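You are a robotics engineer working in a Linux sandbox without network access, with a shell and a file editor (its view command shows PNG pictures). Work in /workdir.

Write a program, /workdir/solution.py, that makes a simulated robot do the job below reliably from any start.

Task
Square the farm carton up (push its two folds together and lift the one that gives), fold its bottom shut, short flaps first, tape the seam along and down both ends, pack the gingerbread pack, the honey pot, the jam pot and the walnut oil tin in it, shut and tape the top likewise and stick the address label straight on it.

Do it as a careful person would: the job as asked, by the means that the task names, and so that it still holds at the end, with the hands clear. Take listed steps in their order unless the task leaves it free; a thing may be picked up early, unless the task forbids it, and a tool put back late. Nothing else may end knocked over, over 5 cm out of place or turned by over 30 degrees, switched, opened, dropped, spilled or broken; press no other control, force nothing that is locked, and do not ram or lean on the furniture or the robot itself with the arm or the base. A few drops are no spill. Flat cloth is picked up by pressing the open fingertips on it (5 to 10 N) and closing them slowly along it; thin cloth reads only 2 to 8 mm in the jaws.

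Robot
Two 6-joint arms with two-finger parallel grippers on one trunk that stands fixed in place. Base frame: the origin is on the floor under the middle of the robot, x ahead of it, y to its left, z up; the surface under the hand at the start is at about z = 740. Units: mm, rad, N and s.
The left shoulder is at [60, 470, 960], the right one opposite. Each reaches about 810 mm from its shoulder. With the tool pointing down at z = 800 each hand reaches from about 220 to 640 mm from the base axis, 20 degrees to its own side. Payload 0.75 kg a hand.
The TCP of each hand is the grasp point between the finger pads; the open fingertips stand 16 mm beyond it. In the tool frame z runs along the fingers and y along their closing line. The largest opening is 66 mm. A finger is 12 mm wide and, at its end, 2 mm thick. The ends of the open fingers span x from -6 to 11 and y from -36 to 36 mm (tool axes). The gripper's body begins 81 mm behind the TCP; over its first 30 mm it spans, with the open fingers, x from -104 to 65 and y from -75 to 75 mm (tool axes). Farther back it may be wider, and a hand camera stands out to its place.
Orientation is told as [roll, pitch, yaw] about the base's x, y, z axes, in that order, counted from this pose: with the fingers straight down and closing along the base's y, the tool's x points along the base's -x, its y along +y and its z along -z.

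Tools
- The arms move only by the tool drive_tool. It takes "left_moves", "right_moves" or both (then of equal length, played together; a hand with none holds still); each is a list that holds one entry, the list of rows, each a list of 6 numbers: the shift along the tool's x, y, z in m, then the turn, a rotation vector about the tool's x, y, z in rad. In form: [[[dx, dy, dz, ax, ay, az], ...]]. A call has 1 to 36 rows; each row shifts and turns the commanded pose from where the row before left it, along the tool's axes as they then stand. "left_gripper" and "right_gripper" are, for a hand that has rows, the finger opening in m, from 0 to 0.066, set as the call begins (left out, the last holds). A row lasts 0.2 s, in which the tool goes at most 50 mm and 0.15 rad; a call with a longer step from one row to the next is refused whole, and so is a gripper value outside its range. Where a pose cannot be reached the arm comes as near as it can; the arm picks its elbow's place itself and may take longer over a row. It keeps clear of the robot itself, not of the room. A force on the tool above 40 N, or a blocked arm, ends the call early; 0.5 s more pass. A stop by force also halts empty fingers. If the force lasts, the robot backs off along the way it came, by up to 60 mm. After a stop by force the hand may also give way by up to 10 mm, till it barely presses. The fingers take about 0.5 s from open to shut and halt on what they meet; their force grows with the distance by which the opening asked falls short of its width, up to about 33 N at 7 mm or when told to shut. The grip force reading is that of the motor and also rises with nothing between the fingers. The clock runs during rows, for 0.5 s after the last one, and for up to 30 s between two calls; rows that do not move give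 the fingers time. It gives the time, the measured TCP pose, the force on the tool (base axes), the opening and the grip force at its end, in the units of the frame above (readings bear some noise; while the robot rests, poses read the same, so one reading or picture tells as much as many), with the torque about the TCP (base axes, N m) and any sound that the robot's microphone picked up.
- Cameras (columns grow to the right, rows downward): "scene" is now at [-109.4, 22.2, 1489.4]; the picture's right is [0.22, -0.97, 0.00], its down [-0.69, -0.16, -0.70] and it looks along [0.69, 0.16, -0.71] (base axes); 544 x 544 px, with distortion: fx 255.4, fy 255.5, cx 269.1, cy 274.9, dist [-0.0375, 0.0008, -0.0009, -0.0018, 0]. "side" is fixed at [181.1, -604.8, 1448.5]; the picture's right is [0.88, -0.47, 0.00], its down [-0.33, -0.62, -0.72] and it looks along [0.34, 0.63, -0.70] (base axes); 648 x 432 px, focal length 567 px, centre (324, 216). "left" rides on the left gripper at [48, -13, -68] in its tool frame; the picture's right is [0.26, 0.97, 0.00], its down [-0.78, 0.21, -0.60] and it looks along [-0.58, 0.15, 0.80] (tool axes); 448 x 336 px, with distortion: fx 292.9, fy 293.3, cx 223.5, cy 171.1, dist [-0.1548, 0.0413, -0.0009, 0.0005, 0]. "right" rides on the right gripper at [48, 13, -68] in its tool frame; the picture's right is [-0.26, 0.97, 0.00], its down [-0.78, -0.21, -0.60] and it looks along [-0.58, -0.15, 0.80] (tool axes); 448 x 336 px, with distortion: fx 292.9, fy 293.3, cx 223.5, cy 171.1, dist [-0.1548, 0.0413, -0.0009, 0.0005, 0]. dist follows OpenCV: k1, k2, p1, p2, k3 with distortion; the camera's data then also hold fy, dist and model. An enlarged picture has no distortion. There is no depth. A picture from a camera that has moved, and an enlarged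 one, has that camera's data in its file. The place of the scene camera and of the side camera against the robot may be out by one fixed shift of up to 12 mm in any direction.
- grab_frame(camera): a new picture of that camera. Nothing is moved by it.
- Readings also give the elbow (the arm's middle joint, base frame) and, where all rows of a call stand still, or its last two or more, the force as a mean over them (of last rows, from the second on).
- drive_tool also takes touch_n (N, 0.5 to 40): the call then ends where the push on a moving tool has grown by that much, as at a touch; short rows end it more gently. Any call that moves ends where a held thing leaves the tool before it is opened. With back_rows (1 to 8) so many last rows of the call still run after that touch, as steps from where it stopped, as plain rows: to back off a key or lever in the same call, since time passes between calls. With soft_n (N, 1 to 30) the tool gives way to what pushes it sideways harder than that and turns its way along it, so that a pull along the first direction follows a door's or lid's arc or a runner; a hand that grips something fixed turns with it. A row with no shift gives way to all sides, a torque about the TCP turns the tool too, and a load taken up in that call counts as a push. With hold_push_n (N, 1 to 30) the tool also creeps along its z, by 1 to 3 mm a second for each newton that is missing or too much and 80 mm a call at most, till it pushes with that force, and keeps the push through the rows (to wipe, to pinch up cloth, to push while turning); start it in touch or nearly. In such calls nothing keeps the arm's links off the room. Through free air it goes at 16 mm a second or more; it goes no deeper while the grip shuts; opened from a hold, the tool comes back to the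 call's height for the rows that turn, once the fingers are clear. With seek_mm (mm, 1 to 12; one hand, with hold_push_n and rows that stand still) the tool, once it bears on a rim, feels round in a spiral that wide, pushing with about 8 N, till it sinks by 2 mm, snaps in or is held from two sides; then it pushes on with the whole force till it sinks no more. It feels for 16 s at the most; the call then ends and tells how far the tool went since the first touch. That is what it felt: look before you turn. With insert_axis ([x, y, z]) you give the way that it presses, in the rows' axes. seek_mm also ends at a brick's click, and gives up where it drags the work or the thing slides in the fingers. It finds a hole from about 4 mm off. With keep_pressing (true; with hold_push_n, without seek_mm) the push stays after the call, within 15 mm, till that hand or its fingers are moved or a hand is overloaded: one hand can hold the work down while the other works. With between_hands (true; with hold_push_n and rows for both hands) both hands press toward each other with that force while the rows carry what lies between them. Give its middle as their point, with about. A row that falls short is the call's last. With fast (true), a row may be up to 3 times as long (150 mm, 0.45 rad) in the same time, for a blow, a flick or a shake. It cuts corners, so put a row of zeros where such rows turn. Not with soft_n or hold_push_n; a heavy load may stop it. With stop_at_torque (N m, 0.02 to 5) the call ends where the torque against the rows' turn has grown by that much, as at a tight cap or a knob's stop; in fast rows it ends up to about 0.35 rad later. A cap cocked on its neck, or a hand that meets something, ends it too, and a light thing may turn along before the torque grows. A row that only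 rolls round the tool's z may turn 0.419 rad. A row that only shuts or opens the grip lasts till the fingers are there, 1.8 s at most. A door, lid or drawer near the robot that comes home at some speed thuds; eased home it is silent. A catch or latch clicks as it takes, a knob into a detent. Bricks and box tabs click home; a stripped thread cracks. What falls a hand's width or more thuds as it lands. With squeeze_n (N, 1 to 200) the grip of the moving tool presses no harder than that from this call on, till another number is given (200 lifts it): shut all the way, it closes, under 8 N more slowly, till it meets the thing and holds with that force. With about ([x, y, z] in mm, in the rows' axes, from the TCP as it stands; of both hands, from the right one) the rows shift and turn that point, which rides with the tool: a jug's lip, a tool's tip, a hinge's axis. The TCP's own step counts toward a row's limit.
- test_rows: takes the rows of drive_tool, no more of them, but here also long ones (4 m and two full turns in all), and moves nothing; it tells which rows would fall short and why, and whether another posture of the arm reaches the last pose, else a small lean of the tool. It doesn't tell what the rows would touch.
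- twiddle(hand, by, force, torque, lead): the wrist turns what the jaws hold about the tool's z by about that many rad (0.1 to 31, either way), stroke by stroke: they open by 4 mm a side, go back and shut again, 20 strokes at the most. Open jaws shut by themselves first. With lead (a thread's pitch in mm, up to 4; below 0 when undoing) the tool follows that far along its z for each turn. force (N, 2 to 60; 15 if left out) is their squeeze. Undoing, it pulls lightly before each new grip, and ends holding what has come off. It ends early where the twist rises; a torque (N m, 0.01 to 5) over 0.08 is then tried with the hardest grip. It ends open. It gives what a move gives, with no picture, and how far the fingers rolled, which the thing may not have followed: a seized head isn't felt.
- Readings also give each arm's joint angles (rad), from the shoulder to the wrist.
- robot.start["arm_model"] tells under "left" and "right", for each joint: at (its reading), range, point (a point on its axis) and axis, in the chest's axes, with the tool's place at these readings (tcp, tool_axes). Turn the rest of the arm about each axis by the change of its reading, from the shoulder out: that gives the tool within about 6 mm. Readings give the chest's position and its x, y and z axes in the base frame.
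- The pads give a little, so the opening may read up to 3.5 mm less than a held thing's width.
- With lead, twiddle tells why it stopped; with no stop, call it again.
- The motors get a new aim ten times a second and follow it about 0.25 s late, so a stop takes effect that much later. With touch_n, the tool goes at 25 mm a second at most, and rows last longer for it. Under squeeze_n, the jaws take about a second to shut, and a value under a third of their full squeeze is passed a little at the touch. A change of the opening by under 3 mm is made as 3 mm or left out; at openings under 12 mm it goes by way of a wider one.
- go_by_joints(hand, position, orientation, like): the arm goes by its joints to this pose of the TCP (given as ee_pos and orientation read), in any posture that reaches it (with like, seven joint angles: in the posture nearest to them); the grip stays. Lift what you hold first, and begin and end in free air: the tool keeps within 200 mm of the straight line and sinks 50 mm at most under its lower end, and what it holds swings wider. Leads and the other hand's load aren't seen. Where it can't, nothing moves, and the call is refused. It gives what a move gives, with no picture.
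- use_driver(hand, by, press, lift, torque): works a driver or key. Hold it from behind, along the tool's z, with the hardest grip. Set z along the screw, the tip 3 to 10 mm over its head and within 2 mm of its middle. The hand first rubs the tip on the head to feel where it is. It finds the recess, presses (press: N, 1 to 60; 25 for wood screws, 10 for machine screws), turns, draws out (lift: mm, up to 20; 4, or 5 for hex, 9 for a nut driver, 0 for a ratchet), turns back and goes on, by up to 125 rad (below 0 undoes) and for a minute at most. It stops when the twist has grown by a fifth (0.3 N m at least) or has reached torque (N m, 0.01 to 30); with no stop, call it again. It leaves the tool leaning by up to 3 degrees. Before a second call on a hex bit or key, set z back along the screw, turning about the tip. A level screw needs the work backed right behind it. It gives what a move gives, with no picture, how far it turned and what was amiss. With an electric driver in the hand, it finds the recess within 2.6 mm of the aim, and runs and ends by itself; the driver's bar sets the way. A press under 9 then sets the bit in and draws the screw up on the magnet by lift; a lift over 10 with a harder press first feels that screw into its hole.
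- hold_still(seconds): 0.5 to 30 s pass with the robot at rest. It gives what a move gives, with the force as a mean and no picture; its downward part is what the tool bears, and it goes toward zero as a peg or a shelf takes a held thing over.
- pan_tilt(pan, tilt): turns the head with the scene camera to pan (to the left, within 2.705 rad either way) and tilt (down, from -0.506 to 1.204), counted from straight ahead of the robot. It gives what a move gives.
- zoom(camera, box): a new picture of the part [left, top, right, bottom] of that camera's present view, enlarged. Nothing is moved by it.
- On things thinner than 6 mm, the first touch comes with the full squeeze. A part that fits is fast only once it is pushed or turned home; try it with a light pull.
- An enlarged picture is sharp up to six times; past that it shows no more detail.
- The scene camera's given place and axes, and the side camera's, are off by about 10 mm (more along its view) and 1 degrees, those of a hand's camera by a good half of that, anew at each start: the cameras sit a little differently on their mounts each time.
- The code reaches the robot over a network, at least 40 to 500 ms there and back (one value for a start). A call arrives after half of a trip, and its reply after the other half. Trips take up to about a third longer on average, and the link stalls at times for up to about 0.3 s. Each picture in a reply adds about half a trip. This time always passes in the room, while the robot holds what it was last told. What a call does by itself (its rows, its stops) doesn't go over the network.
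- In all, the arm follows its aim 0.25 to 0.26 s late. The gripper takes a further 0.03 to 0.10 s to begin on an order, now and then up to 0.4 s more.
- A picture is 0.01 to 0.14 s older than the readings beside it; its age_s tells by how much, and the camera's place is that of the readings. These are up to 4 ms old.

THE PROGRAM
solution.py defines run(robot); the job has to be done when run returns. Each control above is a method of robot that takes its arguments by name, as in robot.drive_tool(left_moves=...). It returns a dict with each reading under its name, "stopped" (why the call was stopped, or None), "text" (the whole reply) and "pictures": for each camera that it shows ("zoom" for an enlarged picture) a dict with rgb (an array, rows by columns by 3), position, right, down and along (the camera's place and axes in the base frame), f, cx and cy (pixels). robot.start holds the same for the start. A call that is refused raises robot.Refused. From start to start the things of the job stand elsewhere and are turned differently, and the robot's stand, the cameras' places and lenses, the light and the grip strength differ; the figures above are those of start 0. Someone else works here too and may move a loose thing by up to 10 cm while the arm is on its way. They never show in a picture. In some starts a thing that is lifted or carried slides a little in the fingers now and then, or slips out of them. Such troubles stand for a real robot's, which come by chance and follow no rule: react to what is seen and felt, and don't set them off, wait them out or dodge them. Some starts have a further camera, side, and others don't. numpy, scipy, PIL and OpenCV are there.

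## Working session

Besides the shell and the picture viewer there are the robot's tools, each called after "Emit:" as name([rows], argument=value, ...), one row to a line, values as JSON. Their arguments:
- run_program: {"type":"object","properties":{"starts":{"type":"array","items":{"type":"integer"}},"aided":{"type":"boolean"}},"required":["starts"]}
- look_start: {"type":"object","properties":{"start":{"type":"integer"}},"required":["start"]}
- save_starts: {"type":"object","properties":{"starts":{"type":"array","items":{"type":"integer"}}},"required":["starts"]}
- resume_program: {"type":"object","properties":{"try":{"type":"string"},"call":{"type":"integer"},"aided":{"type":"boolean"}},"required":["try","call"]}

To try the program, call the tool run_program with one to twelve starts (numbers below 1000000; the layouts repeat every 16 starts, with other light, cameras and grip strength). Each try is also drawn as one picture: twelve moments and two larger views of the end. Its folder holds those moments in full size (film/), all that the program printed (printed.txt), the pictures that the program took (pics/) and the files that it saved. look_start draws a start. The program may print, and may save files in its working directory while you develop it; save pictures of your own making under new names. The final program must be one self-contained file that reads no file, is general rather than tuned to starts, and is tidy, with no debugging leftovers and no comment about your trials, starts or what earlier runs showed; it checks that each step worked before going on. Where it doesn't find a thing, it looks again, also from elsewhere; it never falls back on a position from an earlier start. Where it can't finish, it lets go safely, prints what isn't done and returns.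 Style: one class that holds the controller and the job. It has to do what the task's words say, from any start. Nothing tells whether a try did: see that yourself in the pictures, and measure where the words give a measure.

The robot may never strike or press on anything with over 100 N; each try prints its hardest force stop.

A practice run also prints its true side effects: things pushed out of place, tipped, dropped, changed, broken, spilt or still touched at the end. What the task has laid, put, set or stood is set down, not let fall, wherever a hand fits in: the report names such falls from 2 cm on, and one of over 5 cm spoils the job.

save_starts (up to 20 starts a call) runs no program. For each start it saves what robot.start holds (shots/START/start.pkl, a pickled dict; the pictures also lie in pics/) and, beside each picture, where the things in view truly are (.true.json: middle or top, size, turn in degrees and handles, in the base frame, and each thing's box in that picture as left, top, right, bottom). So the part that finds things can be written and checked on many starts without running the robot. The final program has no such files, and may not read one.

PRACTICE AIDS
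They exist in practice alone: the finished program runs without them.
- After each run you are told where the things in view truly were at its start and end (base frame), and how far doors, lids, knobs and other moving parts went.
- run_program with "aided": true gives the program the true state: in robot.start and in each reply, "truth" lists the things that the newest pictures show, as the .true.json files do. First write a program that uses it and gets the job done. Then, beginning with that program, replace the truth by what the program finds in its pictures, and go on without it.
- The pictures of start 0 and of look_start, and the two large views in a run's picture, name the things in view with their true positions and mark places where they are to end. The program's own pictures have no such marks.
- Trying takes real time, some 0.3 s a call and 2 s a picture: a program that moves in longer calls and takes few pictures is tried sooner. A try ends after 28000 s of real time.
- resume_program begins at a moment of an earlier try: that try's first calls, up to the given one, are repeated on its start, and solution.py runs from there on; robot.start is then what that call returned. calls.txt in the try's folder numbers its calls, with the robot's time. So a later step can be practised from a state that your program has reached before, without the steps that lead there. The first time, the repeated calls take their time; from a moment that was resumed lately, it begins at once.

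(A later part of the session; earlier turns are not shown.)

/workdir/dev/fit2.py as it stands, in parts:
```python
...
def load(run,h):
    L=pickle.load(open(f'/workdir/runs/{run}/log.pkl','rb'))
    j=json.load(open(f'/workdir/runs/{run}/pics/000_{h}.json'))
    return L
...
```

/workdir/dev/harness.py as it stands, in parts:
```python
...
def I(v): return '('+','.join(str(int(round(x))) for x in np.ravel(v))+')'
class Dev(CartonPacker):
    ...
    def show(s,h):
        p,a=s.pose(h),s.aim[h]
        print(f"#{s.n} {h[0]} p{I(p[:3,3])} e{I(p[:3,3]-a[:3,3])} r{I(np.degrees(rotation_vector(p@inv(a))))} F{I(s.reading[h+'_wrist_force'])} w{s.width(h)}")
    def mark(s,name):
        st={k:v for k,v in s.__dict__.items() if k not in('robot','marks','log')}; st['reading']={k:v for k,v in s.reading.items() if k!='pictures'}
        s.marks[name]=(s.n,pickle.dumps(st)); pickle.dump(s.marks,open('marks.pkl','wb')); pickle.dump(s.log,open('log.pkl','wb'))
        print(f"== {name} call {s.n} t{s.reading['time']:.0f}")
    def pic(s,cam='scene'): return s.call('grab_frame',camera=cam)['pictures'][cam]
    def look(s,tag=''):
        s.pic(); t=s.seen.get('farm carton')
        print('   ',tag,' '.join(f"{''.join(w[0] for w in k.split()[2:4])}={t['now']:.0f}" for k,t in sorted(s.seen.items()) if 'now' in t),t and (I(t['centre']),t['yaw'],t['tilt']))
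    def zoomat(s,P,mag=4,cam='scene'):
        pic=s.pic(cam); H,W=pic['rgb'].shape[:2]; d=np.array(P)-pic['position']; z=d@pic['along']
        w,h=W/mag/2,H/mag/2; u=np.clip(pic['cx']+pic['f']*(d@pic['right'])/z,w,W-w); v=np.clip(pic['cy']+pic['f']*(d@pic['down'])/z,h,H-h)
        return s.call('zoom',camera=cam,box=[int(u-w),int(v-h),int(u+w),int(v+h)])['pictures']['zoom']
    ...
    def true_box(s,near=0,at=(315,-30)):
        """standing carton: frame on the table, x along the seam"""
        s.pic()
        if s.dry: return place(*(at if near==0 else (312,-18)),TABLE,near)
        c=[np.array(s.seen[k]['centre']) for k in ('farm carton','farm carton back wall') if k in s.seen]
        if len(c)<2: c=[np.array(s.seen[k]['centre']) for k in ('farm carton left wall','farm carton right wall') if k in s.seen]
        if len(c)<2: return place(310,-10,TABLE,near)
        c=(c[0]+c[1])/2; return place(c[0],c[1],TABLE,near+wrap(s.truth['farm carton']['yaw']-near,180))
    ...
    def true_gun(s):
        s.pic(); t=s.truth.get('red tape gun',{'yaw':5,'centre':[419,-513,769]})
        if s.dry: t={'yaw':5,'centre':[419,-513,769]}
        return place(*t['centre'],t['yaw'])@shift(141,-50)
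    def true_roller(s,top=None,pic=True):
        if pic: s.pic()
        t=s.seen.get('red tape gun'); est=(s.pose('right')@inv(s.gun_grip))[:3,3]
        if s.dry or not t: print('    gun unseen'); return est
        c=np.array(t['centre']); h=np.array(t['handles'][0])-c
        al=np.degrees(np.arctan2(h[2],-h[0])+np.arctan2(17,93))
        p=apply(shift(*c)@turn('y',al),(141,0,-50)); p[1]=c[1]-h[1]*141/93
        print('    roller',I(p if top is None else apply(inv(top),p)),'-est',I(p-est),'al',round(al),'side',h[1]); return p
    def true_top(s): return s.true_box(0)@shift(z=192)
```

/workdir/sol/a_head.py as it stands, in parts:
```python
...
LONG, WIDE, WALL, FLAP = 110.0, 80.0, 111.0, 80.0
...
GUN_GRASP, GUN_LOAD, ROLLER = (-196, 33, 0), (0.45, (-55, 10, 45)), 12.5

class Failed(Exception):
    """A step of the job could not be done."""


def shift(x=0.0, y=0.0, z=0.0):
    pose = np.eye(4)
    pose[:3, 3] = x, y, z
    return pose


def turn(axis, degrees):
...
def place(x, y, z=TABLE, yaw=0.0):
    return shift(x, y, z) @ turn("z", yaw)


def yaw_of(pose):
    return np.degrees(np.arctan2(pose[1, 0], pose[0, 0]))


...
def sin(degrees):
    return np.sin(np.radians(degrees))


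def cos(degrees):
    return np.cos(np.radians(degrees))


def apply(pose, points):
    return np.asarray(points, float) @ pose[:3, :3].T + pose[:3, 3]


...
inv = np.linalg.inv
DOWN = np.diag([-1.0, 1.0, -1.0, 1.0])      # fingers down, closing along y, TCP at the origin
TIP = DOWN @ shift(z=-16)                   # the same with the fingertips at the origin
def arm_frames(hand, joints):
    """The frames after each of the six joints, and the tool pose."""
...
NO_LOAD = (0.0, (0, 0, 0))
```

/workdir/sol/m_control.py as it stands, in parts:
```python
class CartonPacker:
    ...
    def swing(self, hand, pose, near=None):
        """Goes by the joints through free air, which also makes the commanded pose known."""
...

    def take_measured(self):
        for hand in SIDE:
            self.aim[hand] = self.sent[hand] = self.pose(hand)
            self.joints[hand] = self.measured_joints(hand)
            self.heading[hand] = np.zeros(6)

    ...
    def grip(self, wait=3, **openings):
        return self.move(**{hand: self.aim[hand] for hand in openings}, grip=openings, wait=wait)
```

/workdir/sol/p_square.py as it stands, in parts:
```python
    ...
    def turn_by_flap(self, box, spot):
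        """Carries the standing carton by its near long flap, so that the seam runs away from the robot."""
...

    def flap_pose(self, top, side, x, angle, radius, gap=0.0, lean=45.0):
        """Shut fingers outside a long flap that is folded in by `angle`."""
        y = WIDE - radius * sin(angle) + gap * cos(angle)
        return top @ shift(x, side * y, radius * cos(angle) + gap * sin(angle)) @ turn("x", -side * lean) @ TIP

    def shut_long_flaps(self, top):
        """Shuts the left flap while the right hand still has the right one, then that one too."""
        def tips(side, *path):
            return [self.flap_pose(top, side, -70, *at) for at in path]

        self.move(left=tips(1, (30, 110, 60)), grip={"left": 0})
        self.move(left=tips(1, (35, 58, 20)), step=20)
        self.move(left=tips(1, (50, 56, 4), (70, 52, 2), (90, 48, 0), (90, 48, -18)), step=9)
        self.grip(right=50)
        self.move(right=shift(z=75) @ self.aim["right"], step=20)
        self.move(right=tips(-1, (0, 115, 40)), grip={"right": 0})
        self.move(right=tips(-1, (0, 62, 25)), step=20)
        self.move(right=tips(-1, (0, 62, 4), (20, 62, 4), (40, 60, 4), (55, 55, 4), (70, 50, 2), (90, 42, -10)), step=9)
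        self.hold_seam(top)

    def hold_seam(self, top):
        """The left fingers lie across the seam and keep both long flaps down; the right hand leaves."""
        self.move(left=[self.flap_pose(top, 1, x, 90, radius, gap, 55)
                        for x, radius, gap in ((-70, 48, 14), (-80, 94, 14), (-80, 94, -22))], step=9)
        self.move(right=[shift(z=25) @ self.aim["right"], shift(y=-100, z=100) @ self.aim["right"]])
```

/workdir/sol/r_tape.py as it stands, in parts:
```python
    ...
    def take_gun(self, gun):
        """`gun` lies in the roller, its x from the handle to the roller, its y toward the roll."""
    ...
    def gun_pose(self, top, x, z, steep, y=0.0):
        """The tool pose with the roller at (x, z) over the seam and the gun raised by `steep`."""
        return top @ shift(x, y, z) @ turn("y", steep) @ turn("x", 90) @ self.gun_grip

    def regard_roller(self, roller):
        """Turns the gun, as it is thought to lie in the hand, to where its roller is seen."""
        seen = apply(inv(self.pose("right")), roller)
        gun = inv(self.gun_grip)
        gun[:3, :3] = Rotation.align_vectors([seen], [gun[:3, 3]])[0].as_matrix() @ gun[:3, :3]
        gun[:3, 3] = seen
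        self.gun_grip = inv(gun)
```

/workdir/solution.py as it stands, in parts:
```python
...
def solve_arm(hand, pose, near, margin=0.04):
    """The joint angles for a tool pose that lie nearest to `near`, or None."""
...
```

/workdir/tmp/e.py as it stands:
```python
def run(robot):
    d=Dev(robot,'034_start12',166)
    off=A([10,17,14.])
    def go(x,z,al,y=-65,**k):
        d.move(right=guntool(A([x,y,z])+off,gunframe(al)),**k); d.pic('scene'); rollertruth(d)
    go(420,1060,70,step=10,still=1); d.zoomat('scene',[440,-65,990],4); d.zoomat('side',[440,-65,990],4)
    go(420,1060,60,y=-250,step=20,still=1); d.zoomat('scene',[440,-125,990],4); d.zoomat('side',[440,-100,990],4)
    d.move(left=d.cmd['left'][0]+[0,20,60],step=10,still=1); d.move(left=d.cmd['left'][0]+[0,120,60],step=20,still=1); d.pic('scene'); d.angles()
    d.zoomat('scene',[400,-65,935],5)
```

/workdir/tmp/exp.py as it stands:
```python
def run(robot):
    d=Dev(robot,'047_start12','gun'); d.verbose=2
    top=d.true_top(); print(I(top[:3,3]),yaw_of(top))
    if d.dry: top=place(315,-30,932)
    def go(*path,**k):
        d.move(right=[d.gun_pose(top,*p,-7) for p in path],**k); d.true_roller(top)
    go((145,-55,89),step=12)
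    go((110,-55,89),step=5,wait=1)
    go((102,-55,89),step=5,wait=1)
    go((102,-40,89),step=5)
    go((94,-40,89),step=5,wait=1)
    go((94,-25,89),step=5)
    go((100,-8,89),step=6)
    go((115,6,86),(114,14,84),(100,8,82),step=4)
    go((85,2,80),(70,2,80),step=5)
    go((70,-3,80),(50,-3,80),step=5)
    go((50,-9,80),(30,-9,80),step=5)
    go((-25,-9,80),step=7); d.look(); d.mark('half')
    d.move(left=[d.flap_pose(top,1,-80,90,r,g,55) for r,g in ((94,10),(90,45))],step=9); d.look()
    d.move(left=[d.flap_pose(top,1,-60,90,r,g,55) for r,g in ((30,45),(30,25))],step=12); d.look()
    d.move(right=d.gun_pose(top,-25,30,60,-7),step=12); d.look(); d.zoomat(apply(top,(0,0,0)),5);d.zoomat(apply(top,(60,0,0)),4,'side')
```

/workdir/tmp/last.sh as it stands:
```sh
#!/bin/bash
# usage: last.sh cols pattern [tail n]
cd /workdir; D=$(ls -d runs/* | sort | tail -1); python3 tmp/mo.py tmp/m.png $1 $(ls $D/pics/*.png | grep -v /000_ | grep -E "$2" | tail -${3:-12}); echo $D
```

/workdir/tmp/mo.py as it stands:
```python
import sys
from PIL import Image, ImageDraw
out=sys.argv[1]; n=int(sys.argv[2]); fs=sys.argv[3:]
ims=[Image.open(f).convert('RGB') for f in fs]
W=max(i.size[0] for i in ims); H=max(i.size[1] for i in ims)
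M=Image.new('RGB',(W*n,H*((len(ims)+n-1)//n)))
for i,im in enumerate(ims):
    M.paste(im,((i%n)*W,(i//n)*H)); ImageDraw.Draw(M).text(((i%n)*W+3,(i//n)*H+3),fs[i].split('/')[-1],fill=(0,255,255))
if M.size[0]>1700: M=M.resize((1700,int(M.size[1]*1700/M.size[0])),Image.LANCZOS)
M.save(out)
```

View /workdir/tmp/m.png

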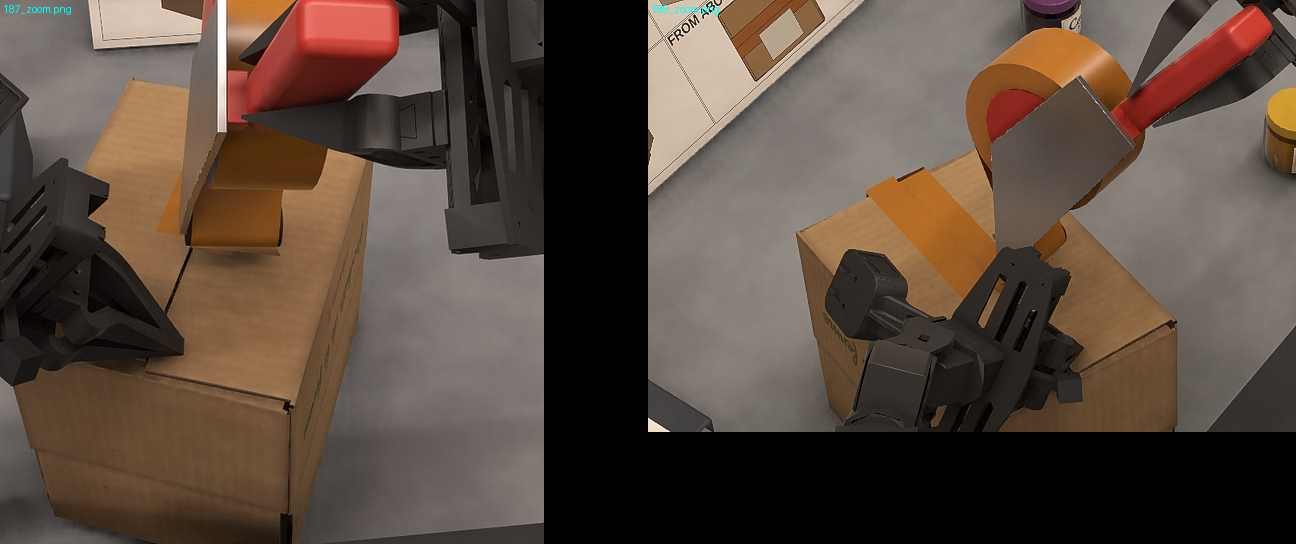

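```bash
cd /workdir
python3 - <<'E'
s=open('sol/p_square.py').read()
i=s.index('    def flap_pose')
s=s[:i]+'''    def flap_pose(self, top, side, x, angle, radius, gap=0.0, lean=45.0):
        """The outer finger of a hand that is open by AJAR, outside a long flap that is folded in by `angle`."""
        y = WIDE - radius * sin(angle) + gap * cos(angle)
        return (top @ shift(x, side * y, radius * cos(angle) + gap * sin(angle)) @ turn("x", -side * lean) @ TIP
                @ shift(y=-side * AJAR / 2))

    def shut_long_flaps(self, top):
        """Shuts the left flap while the right hand still has the right one, then that one too."""
        def tips(side, *path):
            return [self.flap_pose(top, side, -70, *at) for at in path]

        self.move(left=tips(1, (30, 110, 60)), grip={"left": AJAR})
        self.move(left=tips(1, (35, 58, 20)), step=20)
        self.move(left=tips(1, (50, 56, 4), (70, 52, 2), (90, 48, 0), (90, 48, -16)), step=9)
        self.grip(right=50)
        self.move(right=shift(z=75) @ self.aim["right"], step=20)
        self.move(right=tips(-1, (0, 115, 45)), grip={"right": AJAR})
        self.move(right=tips(-1, (0, 58, 30)), step=20)
        self.move(right=tips(-1, (0, 58, 8), (20, 58, 8), (40, 58, 6), (55, 55, 4), (70, 50, 2), (90, 42, -10)), step=9)
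        self.hold_seam(top)

    def hold_seam(self, top):
        """A left finger lies across the seam and keeps both long flaps down; the right hand leaves."""
        self.move(left=[self.flap_pose(top, 1, x, 90, radius, gap, 55)
                        for x, radius, gap in ((-70, 48, 16), (-80, 92, 16), (-80, 92, -18))], step=9)
        self.move(right=[shift(z=30) @ self.aim["right"], shift(y=-100, z=100) @ self.aim["right"]])
'''
open('sol/p_square.py','w').write(s)
s=open('sol/a_head.py').read()
s=s.replace('''

class Failed''','''
AJAR = 14.0     # the opening with which one finger presses on card


class Failed''').replace("12.5\n\nAJAR","12.5\nAJAR")
open('sol/a_head.py','w').write(s)
s=open('sol/r_tape.py').read()
s+='''
    def roll(self, top, *path, **options):
        return self.move(right=[self.gun_pose(top, *at) for at in path], **options)

    def lay_tape(self, top):
        """Rolls up the far wall, along the seam and down the near wall. The aim lies inside the carton."""
        self.roll(top, (147, -58, 89), step=12)
        self.roll(top, (102, -58, 89), step=5, wait=1)
        self.roll(top, (102, -8, 89), (114, 6, 86), (112, 16, 84), (103, 8, 82), (96, -3, 80), step=5)
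        self.roll(top, (-25, -3, 80), step=8)
        self.move(left=[self.flap_pose(top, 1, x, 90, radius, gap, lean) for x, radius, gap, lean in
                        ((-80, 92, 10, 55), (-80, 85, 30, 55), (-30, 22, 30, 45), (-30, 22, -20, 45))], step=11)
        self.roll(top, (-60, -4, 60), (-105, -6, 38), step=10)
        self.roll(top, (-118, -5, 38), (-131, -6, 38), (-124, -12, 38), (-102, -10, 38), step=5)
        self.roll(top, (-102, -55, 38), step=6, wait=1)
        self.roll(top, (-145, -50, 38), (-150, 60, 38), (-100, 110, 45), step=14)

    def put_gun_back(self, gun):
        grasp = gun @ shift(*GUN_GRASP) @ shift(z=-3) @ turn("y", -32) @ DOWN
        self.move(right=shift(z=230) @ grasp, step=25)
        self.move(right=shift(z=45) @ grasp, step=18)
        self.move(right=shift(z=-2) @ grasp, step=5, wait=1)
        self.load["right"] = NO_LOAD
        self.grip(right=50)
        self.move(right=grasp @ shift(z=-60), step=12)
        self.move(right=shift(z=200) @ grasp)
'''
open('sol/r_tape.py','w').write(s)
E
dev/b 12 <<'E'
def run(robot):
    d=Dev(robot,'046_start12','locked'); d.verbose=1
    d.swing('left',place(300,260,1100)@DOWN)
    d.turn_by_flap(d.true_box(-90),place(312,-28,yaw=4))
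    top=d.true_top(); d.shut_long_flaps(top); d.look(); d.show('left'); d.mark('shut')
    top=d.true_top(); print(I(top[:3,3]),yaw_of(top))
    g=d.true_gun(); d.gun=g; d.take_gun(g)
    d.move(right=[d.gun_pose(top,170,40,45,-260),d.gun_pose(top,155,25,70,-120),d.gun_pose(top,145,20,80)],step=25,wait=1)
    d.regard_roller(d.true_roller(top)); d.mark('gun')
    mv=d.move
    def move(*a,**k):
        r=mv(*a,**k)
        if 'left' in k: d.look(); d.mark('half')
        else: d.true_roller(top)
        return r
    d.move=move; d.verbose=2; d.mark=lambda n:0
    d.lay_tape(top); del d.move, d.mark; d.verbose=1; d.look(); d.mark('taped')
    d.put_gun_back(g); d.move(left=[shift(z=40)@d.aim['left'],shift(y=200,z=100)@d.aim['left']]); d.look(); print(d.seen.get('red tape gun'))
    d.zoomat(apply(top,(-30,0,0)),5);d.zoomat(apply(top,(0,0,0)),4,'side'); d.mark('bottom')
E
```

```text
DRY FAIL Failed("the right hand can't reach [ 176.  -30. 1111.]") ["run:d.lay_tape(top); del d.move, d.mark; d.verbose=1; d.look(); d.mark('ta", 'lay_tape:self.roll(top, (-60, -4, 60), (-105, -6, 38), step=10)', 'roll:return self.move(right=[self.gun_pose(top, *at) for at in path], **opt']
resume 046_start12 82
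```

```bash
cd /workdir; cat > tmp/ik.py <<'E'
import runpy,numpy as np
G=runpy.run_path('/workdir/solution.py'); globals().update(G)
np.set_printoptions(precision=2,suppress=True,linewidth=200)
E
cat > tmp/t1.py <<'E'
exec(open('/workdir/tmp/ik.py').read())
for gam in (36,41):
  grip=shift(*GUN_GRASP)@turn('y',-gam)@DOWN; top=place(318,-36,932); q=np.array([1,0,1.5,0,1,0])
  for x,z,al in ((145,20,80),(147,-58,89),(0,0,80),(-25,0,80),(-60,-4,60),(-80,-5,50),(-105,-6,38),(-131,-6,38),(-102,-55,38),(-150,60,38),(-100,110,45)):
    p=top@shift(x,0,z)@turn('y',al)@turn('x',90)@grip
    r=solve_arm('right',p,q,-1); print(gam,x,z,al,p[:3,3].round(),r); q=r if r is not None else q
E
python3 tmp/t1.py
```

```text
36 145 20 80 [ 461.  -36. 1151.] [0.62 0.41 0.98 0.73 1.12 1.99]
36 147 -58 89 [ 495.  -36. 1071.] [0.56 0.57 0.98 0.85 1.13 1.93]
36 0 0 80 [ 316.  -36. 1131.] [0.86 0.   1.61 0.69 0.79 2.03]
36 -25 0 80 [ 291.  -36. 1131.] [ 0.91 -0.05  1.67  0.65  0.75  2.09]
36 -60 -4 60 [ 189.  -36. 1114.] [ 1.32 -0.24  1.98 -0.23  0.38  2.78]
36 -80 -5 50 [ 137.  -36. 1098.] [ 1.56 -0.25  2.08  2.12 -0.45  0.38]
36 -105 -6 38 [  79.  -36. 1073.] [ 1.83 -0.17  2.16  1.67 -0.72  0.78]
36 -131 -6 38 [  53.  -36. 1073.] [ 1.92 -0.15  2.13  1.7  -0.8   0.79]
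36 -102 -55 38 [  82.  -36. 1024.] [ 1.82 -0.09  2.25  1.46 -0.72  1.05]
36 -150 60 38 [  34.  -36. 1139.] [ 1.98 -0.19  1.94  1.9  -0.91  0.51]
36 -100 110 45 [ 103.  -36. 1204.] [ 1.72 -0.27  1.77  2.3  -0.79  0.07]
41 145 20 80 [ 461.  -36. 1151.] [0.64 0.44 0.88 0.61 1.2  2.09]
41 147 -58 89 [ 495.  -36. 1071.] [0.58 0.6  0.88 0.74 1.2  2.03]
41 0 0 80 [ 316.  -36. 1131.] [0.88 0.03 1.54 0.54 0.86 2.17]
41 -25 0 80 [ 291.  -36. 1131.] [ 0.94 -0.03  1.6   0.51  0.82  2.22]
41 -60 -4 60 [ 189.  -36. 1114.] [ 1.35 -0.22  1.92 -0.33  0.51  2.89]
41 -80 -5 50 [ 137.  -36. 1098.] [ 1.6  -0.23  2.02  2.2  -0.58  0.3 ]
41 -105 -6 38 [  79.  -36. 1073.] [ 1.86 -0.14  2.09  1.79 -0.82  0.68]
41 -131 -6 38 [  53.  -36. 1073.] [ 1.94 -0.11  2.06  1.81 -0.89  0.7 ]
41 -102 -55 38 [  82.  -36. 1024.] [ 1.85 -0.06  2.19  1.62 -0.78  0.92]
41 -150 60 38 [  34.  -36. 1139.] [ 2.   -0.15  1.87  1.97 -1.01  0.46]
41 -100 110 45 [ 103.  -36. 1204.] [ 1.75 -0.23  1.7   2.3  -0.91  0.06]
```

```bash
cd /workdir; cat > tmp/t1.py <<'E'
exec(open('/workdir/tmp/ik.py').read())
top=place(318,-36,932)
for gam in (36,41):
  grip=shift(*GUN_GRASP)@turn('y',-gam)@DOWN
  P=lambda x,z,al,t=0:top@shift(x,0,z)@turn('x',t)@turn('y',al)@turn('x',90)@grip
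  for A,B in ((P(-25,40,80),P(-25,40,38)),(P(-25,35,68),P(-25,35,38)),(P(-25,35,68,8),P(-25,35,38,8))):
    a=solve_arm('right',A,np.array([1,0,1.5,0.6,1,2])); b=solve_arm('right',B,np.array([1,0,1.5,2,-1,0.6]))
    print(gam,a,b)
    for k in np.linspace(0,1,7):
        g=inv(top)@arm_frames('right',a+k*(b-a))[1]@inv(grip); print('   ',g[:3,3].round(),g[:3,2])
grip=shift(*GUN_GRASP)@turn('y',-38)@DOWN
a=solve_arm('right',top@shift(-150,0,80)@turn('y',38)@turn('x',90)@grip,np.array([1,0,1.5,2,-1,0.6]))
b=solve_arm('right',place(564,-551,769+230,5)@grip,np.array([0,0,1.5,0,1,0])); print(a,b)
for k in np.linspace(0,1,9):
    g=arm_frames('right',a+k*(b-a))[1]@inv(grip); print('   ',g[:3,3].round(),g[:3,2])
E
python3 tmp/t1.py
```

```text
36 [ 0.91 -0.05  1.54  0.58  0.86  2.19] [ 1.55 -0.26  2.08  1.89 -0.49  0.4 ]
    [-25.   0.  40.] [-0. -1. -0.]
    [-41.  75.  68.] [ 0.13 -0.97 -0.19]
    [-49. 122.  98.] [ 0.19 -0.93 -0.31]
    [-46. 137. 114.] [ 0.18 -0.91 -0.37]
    [-35. 119. 108.] [ 0.13 -0.93 -0.34]
    [-26.  72.  80.] [ 0.06 -0.97 -0.22]
    [-25.  -0.  40.] [-0. -1. -0.]
36 [ 1.08 -0.17  1.72  0.33  0.63  2.29] [ 1.55 -0.25  2.09  1.86 -0.48  0.43]
    [-25.  -0.  35.] [-0. -1. -0.]
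    [-49.  65.  60.] [ 0.15 -0.98 -0.16]
    [-60. 106.  87.] [ 0.2  -0.94 -0.27]
    [-56. 119. 103.] [ 0.2  -0.93 -0.32]
    [-42. 103.  99.] [ 0.14 -0.94 -0.3 ]
    [-29.  62.  74.] [ 0.07 -0.98 -0.2 ]
    [-25.   0.  35.] [ 0. -1. -0.]
36 [ 1.01 -0.28  1.92  0.65  0.48  1.98] [ 1.54 -0.32  2.24  1.43 -0.46  0.92]
    [-25.   0.  35.] [-0.   -0.99 -0.14]
    [-33.  35.  47.] [ 0.06 -0.97 -0.22]
    [-37.  56.  57.] [ 0.09 -0.96 -0.27]
    [-38.  63.  61.] [ 0.09 -0.95 -0.29]
    [-35.  55.  58.] [ 0.07 -0.96 -0.27]
    [-30.  34.  49.] [ 0.04 -0.97 -0.22]
    [-25.  -0.  35.] [ 0.   -0.99 -0.14]
41 [ 0.94 -0.02  1.46  0.45  0.94  2.3 ] [ 1.59 -0.23  2.02  1.98 -0.61  0.32]
    [-25.   0.  40.] [ 0. -1.  0.]
    [-51.  95.  77.] [ 0.18 -0.95 -0.23]
    [-63. 155. 120.] [ 0.26 -0.88 -0.39]
    [-57. 173. 145.] [ 0.24 -0.85 -0.46]
    [-38. 150. 137.] [ 0.17 -0.89 -0.43]
    [-24.  90.  96.] [ 0.07 -0.96 -0.28]
    [-25.  -0.  40.] [ 0. -1.  0.]
41 [ 1.11 -0.14  1.65  0.18  0.72  2.43] [ 1.59 -0.22  2.03  1.96 -0.61  0.35]
    [-25.   0.  35.] [-0. -1.  0.]
    [-62.  84.  67.] [ 0.2  -0.96 -0.19]
    [-80. 138. 107.] [ 0.28 -0.9  -0.34]
    [-72. 155. 132.] [ 0.27 -0.87 -0.42]
    [-48. 135. 127.] [ 0.19 -0.9  -0.4 ]
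    [-27.  81.  90.] [ 0.08 -0.96 -0.26]
    [-25.   0.  35.] [ 0. -1. -0.]
41 [ 1.04 -0.26  1.86  0.41  0.55  2.22] [ 1.59 -0.3   2.19  1.63 -0.56  0.73]
    [-25.   0.  35.] [ 0.   -0.99 -0.14]
    [-44.  56.  59.] [ 0.11 -0.96 -0.27]
    [-53.  90.  81.] [ 0.16 -0.92 -0.36]
    [-52. 101.  92.] [ 0.16 -0.9  -0.39]
    [-43.  89.  87.] [ 0.13 -0.92 -0.38]
    [-32.  55.  66.] [ 0.07 -0.95 -0.29]
    [-25.   0.  35.] [ 0.   -0.99 -0.14]
[ 1.99 -0.18  1.86  1.97 -0.98  0.41] [-0.39 -0.48  2.38  0.46  0.69 -0.76]
    [ 168.  -36. 1012.] [ 0. -1. -0.]
    [ 311.  -33. 1071.] [-0.03 -1.   -0.  ]
    [ 432.  -71. 1129.] [-0.08 -0.99  0.08]
    [ 522. -134. 1175.] [-0.16 -0.96  0.24]
    [ 584. -207. 1198.] [-0.25 -0.86  0.45]
    [ 620. -286. 1191.] [-0.32 -0.68  0.66]
    [ 633. -371. 1151.] [-0.32 -0.44  0.84]
    [ 617. -462. 1084.] [-0.21 -0.19  0.96]
    [ 564. -551.  999.] [ 0. -0.  1.]
```

```bash
cd /workdir; python3 - <<'E'
s=open('sol/m_control.py').read()
s=s.replace('''    def take_measured(self):''','''    def swing_about(self, hand, point, pose, near):
        """Changes the wrist's posture in a few swings that keep `point`, in the tool frame, on its way."""
        first, last = self.joints[hand], solve_arm(hand, pose, np.array(near))
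        if last is None:
            raise Failed(f"the {hand} hand can't reach a pose")
        start, end = apply(self.aim[hand], point), apply(pose, point)
        straight = first[4] / (first[4] - last[4])
        for share in (0.65 * straight, 0.6 * straight + 0.4):
            joints, goal = first + share * (last - first), start + share * (end - start)
            joints[:3] = least_squares(lambda arm: apply(arm_frames(hand, [*arm, *joints[3:]])[1], point) - goal,
                                       joints[:3]).x
            self.swing(hand, arm_frames(hand, joints)[1], joints)
        self.swing(hand, pose, last)

    def take_measured(self):''')
open('sol/m_control.py','w').write(s)
s=open('sol/r_tape.py').read()
s=s.replace('''        self.roll(top, (-60, -4, 60), (-105, -6, 38), step=10)
''','''        self.roll(top, (-20, 42, 78), (-10, 45, 68), step=12)
        self.swing_about("right", inv(self.gun_grip)[:3, 3], self.gun_pose(top, -10, 45, 38), (1.5, -0.2, 2, 1.9, -0.5, 0.4))
        self.roll(top, (-5, 20, 38), (-5, -6, 38), step=6)
        self.roll(top, (-105, -6, 38), step=8)
''')
s=s.replace('''        self.move(right=shift(z=230) @ grasp, step=25)
''','''        self.swing("right", shift(z=230) @ grasp, (0, -0.5, 2.4, 0, 1, 0))
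''')
open('sol/r_tape.py','w').write(s)
E
dev/b 12 < <(cat tmp/exp.py > tmp/e.py; cat tmp/e.py); cp tmp/e.py tmp/exp.py; dev/b 12 < tmp/e.py; wc tmp/e.py
```

```text
dry ok
resume 046_start12 82
dry ok
resume 046_start12 82
  19   52 1052 tmp/e.py
```

Emit:
resume_program(try="046_start12", call=82, aided=true)

```text
start 12: the program crashed; ended at 260 s after 42 calls; force stops 0; side effects: fp carton back bottom is still touched; fp gun is still touched; picture: runs/050_start12/film.png
truly, at the start (base frame, mm): farm carton middle [400.0, -40.0, 742.0], turned -90.0 degrees; gingerbread pack middle [360.0, 322.0, 761.0], turned -69.0 degrees; farm carton inside top [350.0, -40.0, 823.0], turned -90.0 degrees; honey pot middle [310.0, -380.0, 769.0], turned -90.0 degrees; jam pot middle [384.0, -382.0, 769.0], turned -62.0 degrees; walnut oil tin middle [252.0, 181.0, 774.0], turned 102.0 degrees; address label middle [498.0, 200.0, 815.0], turned -90.0 degrees; label feeder middle [531.0, 200.0, 777.0], turned -90.0 degrees; farm carton left wall middle [400.0, -10.0, 748.0], turned to 2.0 degrees (shut 90.0, open 0.0); farm carton left bottom flap middle [308.0, -10.0, 748.0], turned to 0.0 degrees (shut 90.0, open 0.0); farm carton left top flap middle [492.0, -10.0, 748.0], turned to 0.0 degrees (shut 90.0, open 0.0); farm carton front bottom flap middle [304.0, -40.0, 742.0], turned to 0.0 degrees (shut 90.0, open 0.0); farm carton front top flap middle [496.0, -40.0, 742.0], turned to 0.0 degrees (shut 90.0, open 0.0); farm carton back bottom flap middle [304.0, -200.0, 751.0], turned to 0.0 degrees (shut 90.0, open 0.0); farm carton back wall middle [400.0, -200.0, 751.0], turned to 178.0 degrees (shut 90.0, open 0.0); farm carton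 back top flap middle [496.0, -200.0, 751.0], turned to 0.0 degrees (shut 90.0, open 0.0)
truly, at the end (base frame, mm): farm carton middle [324.0, -88.0, 876.0], turned -11.0 degrees; gingerbread pack middle [360.0, 322.0, 761.0], turned -69.0 degrees; farm carton inside top [340.0, -8.0, 926.0], turned -11.0 degrees; honey pot middle [310.0, -380.0, 769.0], turned -90.0 degrees; jam pot middle [559.0, -379.0, 769.0], turned -63.0 degrees; walnut oil tin middle [252.0, 181.0, 774.0], turned 102.0 degrees; address label middle [498.0, 200.0, 815.0], turned -90.0 degrees; farm carton left bottom flap middle [273.0, 4.0, 928.0], turned to 90.0 degrees (shut 90.0, open 0.0); farm carton back bottom flap middle [354.0, 31.0, 932.0], turned to 89.9 degrees (shut 90.0, open 0.0); red tape gun middle [275.0, -71.0, 1121.0], turned 24.0 degrees; farm carton front bottom flap middle [332.0, -49.0, 932.0], turned to 90.3 degrees (shut 90.0, open 0.0); farm carton left wall middle [234.0, 13.0, 876.0], turned to 87.7 degrees (shut 90.0, open 0.0); farm carton back wall middle [362.0, 71.0, 876.0], turned to 92.3 degrees (shut 90.0, open 0.0); farm carton right bottom flap middle [413.0, -21.0, 928.0], turned to 90.0 degrees (shut 90.0, open 0.0); farm carton left top flap middle [234.0, 13.0, 784.0], turned to 0.0 degrees (shut 90.0, open 0.0); farm carton right wall middle [453.0, -31.0, 876.0], turned to 87.7 degrees (shut 90.0, open 0.0)
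truly, parts that move: farm carton left wall turns from 90 (shut) to 0 (open) degrees: 2 at the start, 2 to 88.2 on the way, 87.7 at the end; farm carton left bottom flap turns from 90 (shut) to 0 (open) degrees: 0 at the start, 0 to 90 on the way, 90 at the end; farm carton left top flap turns from 90 (shut) to 0 (open) degrees: 0 at the start, 0 to 0 on the way, 0 at the end; farm carton front bottom flap turns from 90 (shut) to 0 (open) degrees: 0 at the start, -1.4 to 90.3 on the way, 90.3 at the end; farm carton front top flap turns from 90 (shut) to 0 (open) degrees: 0 at the start, 0 to 5 on the way, 4.2 at the end; farm carton back bottom flap turns from 90 (shut) to 0 (open) degrees: 0 at the start, 0 to 90.3 on the way, 89.9 at the end; farm carton back wall turns from 90 (shut) to 0 (open) degrees: 178 at the start, 91.8 to 178 on the way, 92.3 at the end; farm carton back top flap turns from 90 (shut) to 0 (open) degrees: 0 at the start, -2.3 to 0.5 on the way, -2.3 at the end
217
(318,-37,932) 0.0
    roller (133,-11,18) -est (-8,-20,-6) al 83 side 5.0
== gun call 110 t236
#111 r p(495,-33,1082) e(0,4,4) r(2,1,-1) F(-6,-3,-3) w21.7
    roller (143,12,-55) -est (0,0,-2) al 91 side -5.0
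#113 r p(457,-38,1084) e(7,-1,7) r(2,-2,0) F(18,8,-1) w22.3
    roller (125,7,-54) -est (9,0,-2) al 84 side -5.0
  #115 ['heard: rip, rip, rip']
#115 r p(411,-35,1153) e(-1,2,18) r(3,-1,0) F(11,6,6) w21.7
    roller (101,9,14) -est (3,-4,-2) al 79 side -5.0
  #117 ['heard: rip, rip, rip']
#117 r p(292,-36,1152) e(1,0,18) r(3,-1,-1) F(8,6,5) w21.7
    roller (-13,7,14) -est (5,-4,-1) al 77 side -5.0
  #119 ['heard: rip']
#119 l p(289,23,955) e(2,-4,27) r(-3,-1,1) F(-4,3,21) w11.8
     bb=90 bw=92 fb=90 lb=90 lt=0 lw=88 rb=90 rw=88 ('(324,-88,876)', -11.0, 90)
#121 r p(266,-34,1180) e(3,3,2) r(1,0,0) F(6,9,0) w21.7
    roller (0,2,48) -est (5,-3,1) al 67 side -2.0
Traceback (most recent call last):
  File "solution.py", line 591, in run
    d.lay_tape(top); del d.move, d.mark; d.verbose=1; d.look(); d.mark('taped')
    ~~~~~~~~~~^^^^^
  File "solution.py", line 475, in lay_tape
    self.swing_about("right", inv(self.gun_grip)[:3, 3], self.gun_pose(top, -10, 45, 38), (1.5, -0.2, 2, 1.9, -0.5, 0.4))
    ~~~~~~~~~~~~~~~~^^^^^^^^^^^^^^^^^^^^^^^^^^^^^^^^^^^^^^^^^^^^^^^^^^^^^^^^^^^^^^^^^^^^^^^^^^^^^^^^^^^^^^^^^^^^^^^^^^^^^
  File "solution.py", line 207, in swing_about
    self.swing(hand, arm_frames(hand, joints)[1], joints)
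    ~~~~~~~~~~^^^^^^^^^^^^^^^^^^^^^^^^^^^^^^^^^^^^^^^^^^^
  File "solution.py", line 188, in swing
    reply = self.call("go_by_joints", hand=hand, position=sent[:3, 3].tolist(),
  File "solution.py", line 515, in call
    n=len(s.heard); r=super().call(control,**k); s.n+=1; s.note(r)
                      ~~~~~~~~~~~~^^^^^^^^^^^^^
  File "solution.py", line 158, in call
    reply = getattr(self.robot, control)(**arguments)
Refused: it found no way there; nothing moved
```

```bash
cd /workdir
head -5 runs/050_start12/printed.txt; dev/b 12 <<'E'
def run(robot):
    d=Dev(robot,'050_start12','shut'); d.verbose=2
    top=d.true_top(); print(I(top[:3,3]),yaw_of(top))
    P=apply(top,(-80,0,0))
    d.zoomat(P,6); d.pic('left')
    for g in (5,20,35,50):
        d.move(left=d.flap_pose(top,1,-80,90,92,g,55),step=8,wait=1); d.look(); d.zoomat(P,6)
E
```

```text
     bb=89 bt=-2 bw=92 fb=90 ft=4 lb=90 lt=0 lw=88 rb=90 ('(315,-119,878)', 0.0, 90)
#100 l p(238,-38,951) e(-1,-4,22) r(-3,0,1) F(-2,4,17) w11.3
== shut call 100 t217
(318,-37,932) 0.0
    roller (133,-11,18) -est (-8,-20,-6) al 83 side 5.0
dry ok
resume 050_start12 100
```

Emit:
resume_program(try="050_start12", call=100, aided=true)

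```text
start 12: the program ran to its end; ended at 227 s after 20 calls; force stops 0; side effects: fp carton front bottom is still touched; fp carton back bottom is still touched; picture: runs/051_start12/film.png
truly, at the start (base frame, mm): farm carton middle [400.0, -40.0, 742.0], turned -90.0 degrees; gingerbread pack middle [360.0, 322.0, 761.0], turned -69.0 degrees; farm carton inside top [350.0, -40.0, 823.0], turned -90.0 degrees; honey pot middle [310.0, -380.0, 769.0], turned -90.0 degrees; jam pot middle [384.0, -382.0, 769.0], turned -62.0 degrees; walnut oil tin middle [252.0, 181.0, 774.0], turned 102.0 degrees; address label middle [498.0, 200.0, 815.0], turned -90.0 degrees; label feeder middle [531.0, 200.0, 777.0], turned -90.0 degrees; farm carton left wall middle [400.0, -10.0, 748.0], turned to 2.0 degrees (shut 90.0, open 0.0); farm carton left bottom flap middle [308.0, -10.0, 748.0], turned to 0.0 degrees (shut 90.0, open 0.0); farm carton left top flap middle [492.0, -10.0, 748.0], turned to 0.0 degrees (shut 90.0, open 0.0); farm carton front bottom flap middle [304.0, -40.0, 742.0], turned to 0.0 degrees (shut 90.0, open 0.0); farm carton front top flap middle [496.0, -40.0, 742.0], turned to 0.0 degrees (shut 90.0, open 0.0); farm carton back bottom flap middle [304.0, -200.0, 751.0], turned to 0.0 degrees (shut 90.0, open 0.0); farm carton back wall middle [400.0, -200.0, 751.0], turned to 178.0 degrees (shut 90.0, open 0.0); farm carton back top flap middle [496.0, -200.0, 751.0], turned to 0.0 degrees (shut 90.0, open 0.0)
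truly, at the end (base frame, mm): farm carton middle [315.0, -129.0, 910.0], turned -1.0 degrees; gingerbread pack middle [360.0, 322.0, 761.0], turned -69.0 degrees; farm carton inside top [314.0, -39.0, 944.0], turned -1.0 degrees; honey pot middle [310.0, -380.0, 769.0], turned -90.0 degrees; jam pot middle [559.0, -379.0, 769.0], turned -63.0 degrees; walnut oil tin middle [252.0, 181.0, 774.0], turned 102.0 degrees; address label middle [498.0, 200.0, 815.0], turned -90.0 degrees; farm carton left bottom flap middle [246.0, -39.0, 943.0], turned to 89.2 degrees (shut 90.0, open 0.0); farm carton front bottom flap middle [312.0, -78.0, 973.0], turned to 67.9 degrees (shut 90.0, open 0.0); farm carton left wall middle [208.0, -47.0, 889.0], turned to 87.9 degrees (shut 90.0, open 0.0); farm carton back bottom flap middle [320.0, 11.0, 960.0], turned to 61.4 degrees (shut 90.0, open 0.0); farm carton back wall middle [324.0, 32.0, 880.0], turned to 92.1 degrees (shut 90.0, open 0.0); farm carton right bottom flap middle [388.0, -38.0, 950.0], turned to 89.0 degrees (shut 90.0, open 0.0); farm carton left top flap middle [213.0, -64.0, 798.0], turned to 0.0 degrees (shut 90.0, open 0.0); farm carton right wall middle [431.0, -50.0, 901.0], turned to 87.9 degrees (shut 90.0, open 0.0); farm carton front top flap middle [320.0, -146.0, 816.0], turned to 1.3 degrees (shut 90.0, open 0.0)
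truly, parts that move: farm carton left wall turns from 90 (shut) to 0 (open) degrees: 2 at the start, 2 to 88.2 on the way, 87.9 at the end; farm carton left bottom flap turns from 90 (shut) to 0 (open) degrees: 0 at the start, 0 to 90 on the way, 89.2 at the end; farm carton left top flap turns from 90 (shut) to 0 (open) degrees: 0 at the start, 0 to 0 on the way, 0 at the end; farm carton front bottom flap turns from 90 (shut) to 0 (open) degrees: 0 at the start, -1.4 to 90.3 on the way, 67.9 at the end; farm carton front top flap turns from 90 (shut) to 0 (open) degrees: 0 at the start, 0 to 4.9 on the way, 1.3 at the end; farm carton back bottom flap turns from 90 (shut) to 0 (open) degrees: 0 at the start, 0 to 90.3 on the way, 61.4 at the end; farm carton back wall turns from 90 (shut) to 0 (open) degrees: 178 at the start, 91.8 to 178 on the way, 92.1 at the end; farm carton back top flap turns from 90 (shut) to 0 (open) degrees: 0 at the start, -2.3 to 0.5 on the way, -2.3 at the end
(318,-37,932) 0.0
#105 l p(237,-41,960) e(0,-1,8) r(-1,0,0) F(-1,2,-1) w13.2
     bb=84 bw=92 fb=84 ft=5 lb=90 lt=0 lw=88 rb=90 rw=88 ('(315,-120,878)', 0.0, 90)
#109 l p(235,-41,968) e(-3,-1,1) r(0,1,0) F(-1,0,-3) w13.4
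     bb=78 bw=92 fb=79 ft=1 lb=89 lt=0 lw=88 rb=89 rw=88 ('(313,-119,881)', -1.0, 90)
#113 l p(235,-40,982) e(-2,0,0) r(0,0,0) F(0,-1,-5) w13.6
     bb=71 bw=92 fb=74 ft=1 lb=89 lt=0 lw=88 rb=89 rw=88 ('(315,-124,896)', -1.0, 95)
#117 l p(235,-40,996) e(-3,0,-1) r(0,0,0) F(0,0,-5) w13.6
     bb=62 bw=92 fb=68 ft=1 lb=89 lt=0 lw=88 rb=89 rw=88 ('(315,-128,910)', -1.0, 101)
```

```bash
cd /workdir; tmp/last.sh 3 'zoom|left' 6
```

```text
runs/051_start12
```

View /workdir/tmp/m.png

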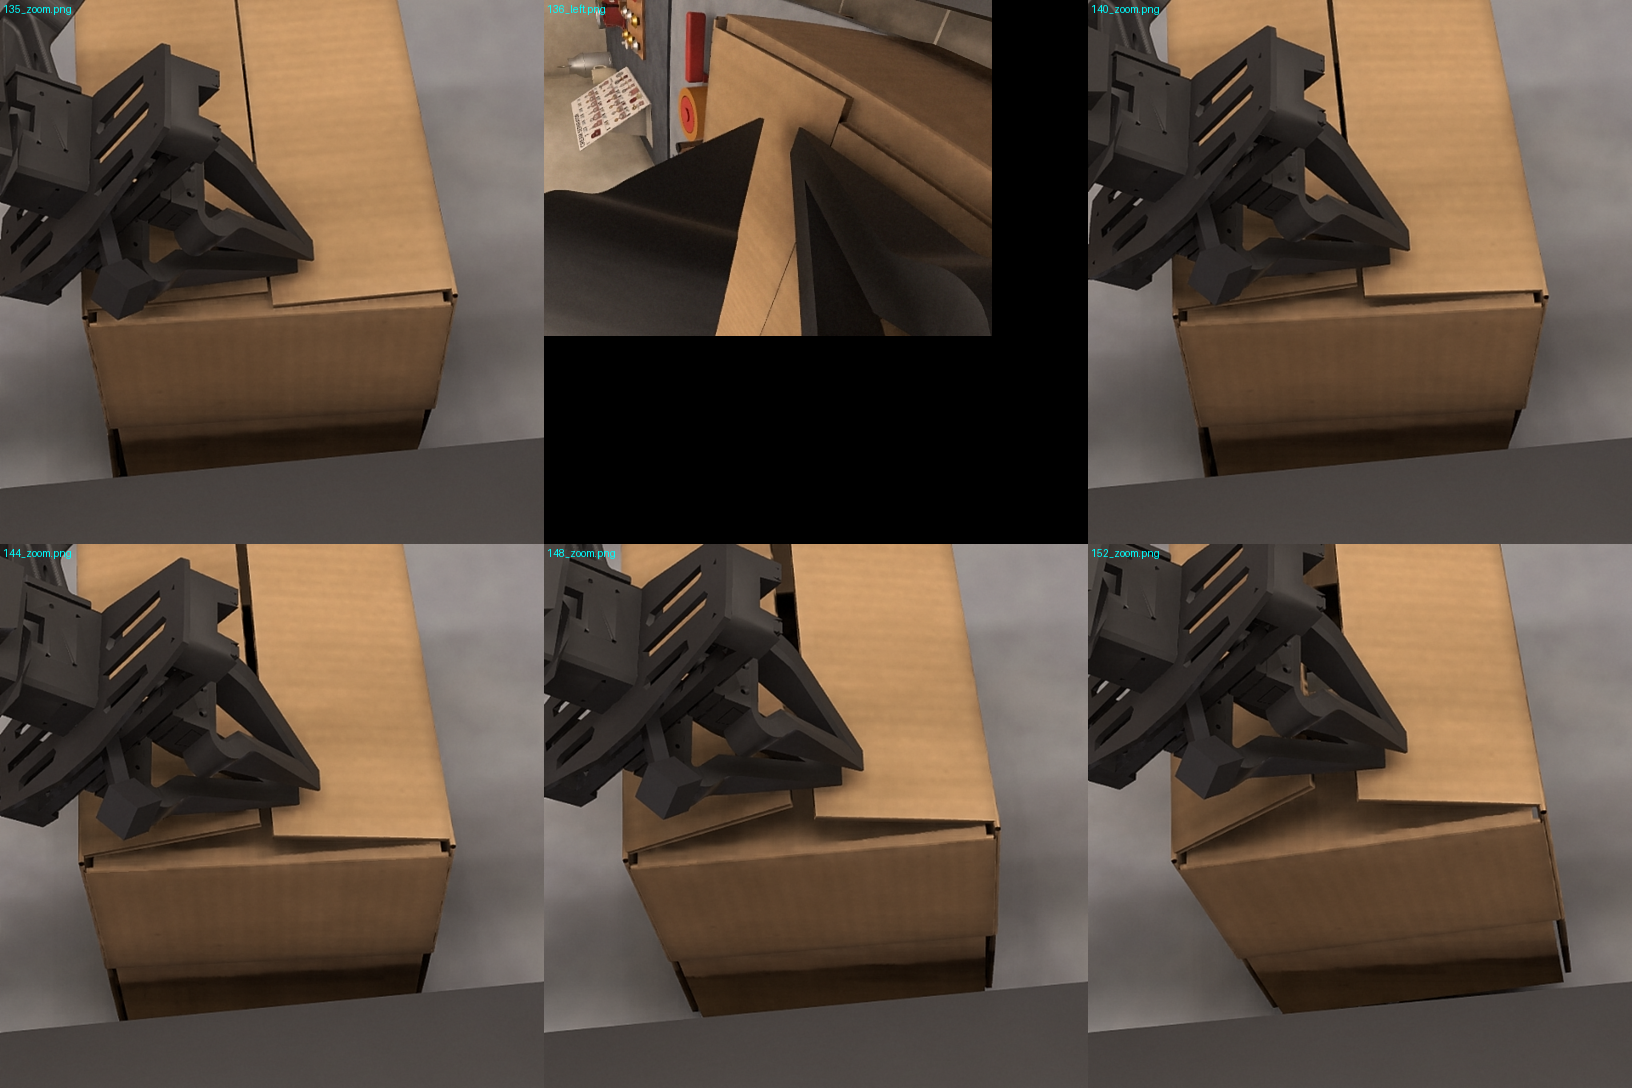

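```bash
cd /workdir
python3 - <<'E'
s=open('sol/m_control.py').read()
i=s.index('    def swing_about'); j=s.index('    def take_measured')
s=s[:i]+'''    def flip_wrist(self, hand, point, pose, near):
        """Goes through the straight wrist to its other posture, keeping `point` (tool frame) on its way."""
        first, last = self.joints[hand], solve_arm(hand, pose, np.array(near))
        if last is None:
            raise Failed(f"the {hand} hand can't reach a pose")
        start, end = apply(self.aim[hand], point), apply(pose, point)
        path = []
        for share in np.linspace(0, 1, 21)[1:]:
            joints, goal = first + share * (last - first), start + share * (end - start)
            joints[:3] = least_squares(lambda arm: apply(arm_frames(hand, [*arm, *joints[3:]])[1], point) - goal,
                                       joints[:3]).x
            path.append(arm_frames(hand, joints)[1])
        return self.move(**{hand: path}, step=45)

'''+s[j:]
open('sol/m_control.py','w').write(s)
s=open('sol/r_tape.py').read()
s=s.replace('self.swing_about("right"','self.flip_wrist("right"')
s=s.replace('''((-80, 92, 10, 55), (-80, 85, 30, 55), (-30, 22, 30, 45), (-30, 22, -20, 45))''','''((-80, 93, 8, 68), (-80, 85, 22, 68), (-30, 34, 22, 66), (-30, 34, -18, 66))''')
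s=s.replace("(-20, 42, 78), (-10, 45, 68)","(-20, 38, 78), (-10, 40, 68)").replace("-10, 45, 38)","-10, 40, 38)")
open('sol/r_tape.py','w').write(s)
s=open('sol/p_square.py').read()
s=s.replace("(50, 56, 4), (70, 52, 2), (90, 48, 0), (90, 48, -16))","(50, 56, 4), (70, 52, 2, 55), (90, 48, 0, 66), (90, 48, -16, 66))")
s=s.replace("(55, 55, 4), (70, 50, 2), (90, 42, -10))","(55, 55, 4), (70, 50, 2, 55), (90, 42, -10, 66))")
s=s.replace('''self.flap_pose(top, 1, x, 90, radius, gap, 55)
                        for x, radius, gap in ((-70, 48, 16), (-80, 92, 16), (-80, 92, -18))]''','''self.flap_pose(top, 1, x, 90, radius, gap, 68)
                        for x, radius, gap in ((-70, 48, 16), (-80, 93, 16), (-80, 93, -18))]''')
open('sol/p_square.py','w').write(s)
E
cat > tmp/e.py <<'E'
def run(robot):
    d=Dev(robot,'046_start12','locked'); d.verbose=1
    d.swing('left',place(300,260,1100)@DOWN)
    d.turn_by_flap(d.true_box(-90),place(312,-28,yaw=4))
    top=d.true_top(); d.shut_long_flaps(top); d.look(); d.show('left'); d.mark('shut')
    top=d.true_top(); print(I(top[:3,3]),yaw_of(top))
    g=d.true_gun(); d.gun=g; d.take_gun(g)
    d.move(right=[d.gun_pose(top,170,40,45,-260),d.gun_pose(top,155,25,70,-120),d.gun_pose(top,145,20,80)],step=25,wait=1)
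    d.regard_roller(d.true_roller(top)); d.mark('gun')
    mv=d.move
    def move(*a,**k):
        r=mv(*a,**k)
        if 'left' in k: d.look()
        else: d.true_roller(top)
        return r
    d.move=move; d.verbose=2
    d.lay_tape(top); del d.move; d.verbose=1; d.look(); d.mark('taped')
    d.put_gun_back(g); d.move(left=[shift(z=40)@d.aim['left'],shift(y=200,z=100)@d.aim['left']]); d.look(); print(d.seen.get('red tape gun'))
    d.zoomat(apply(top,(-30,0,0)),5);d.zoomat(apply(top,(0,0,0)),4,'side'); d.mark('bottom')
E
dev/b 12 < tmp/e.py
```

```text
dry ok
resume 046_start12 82
```

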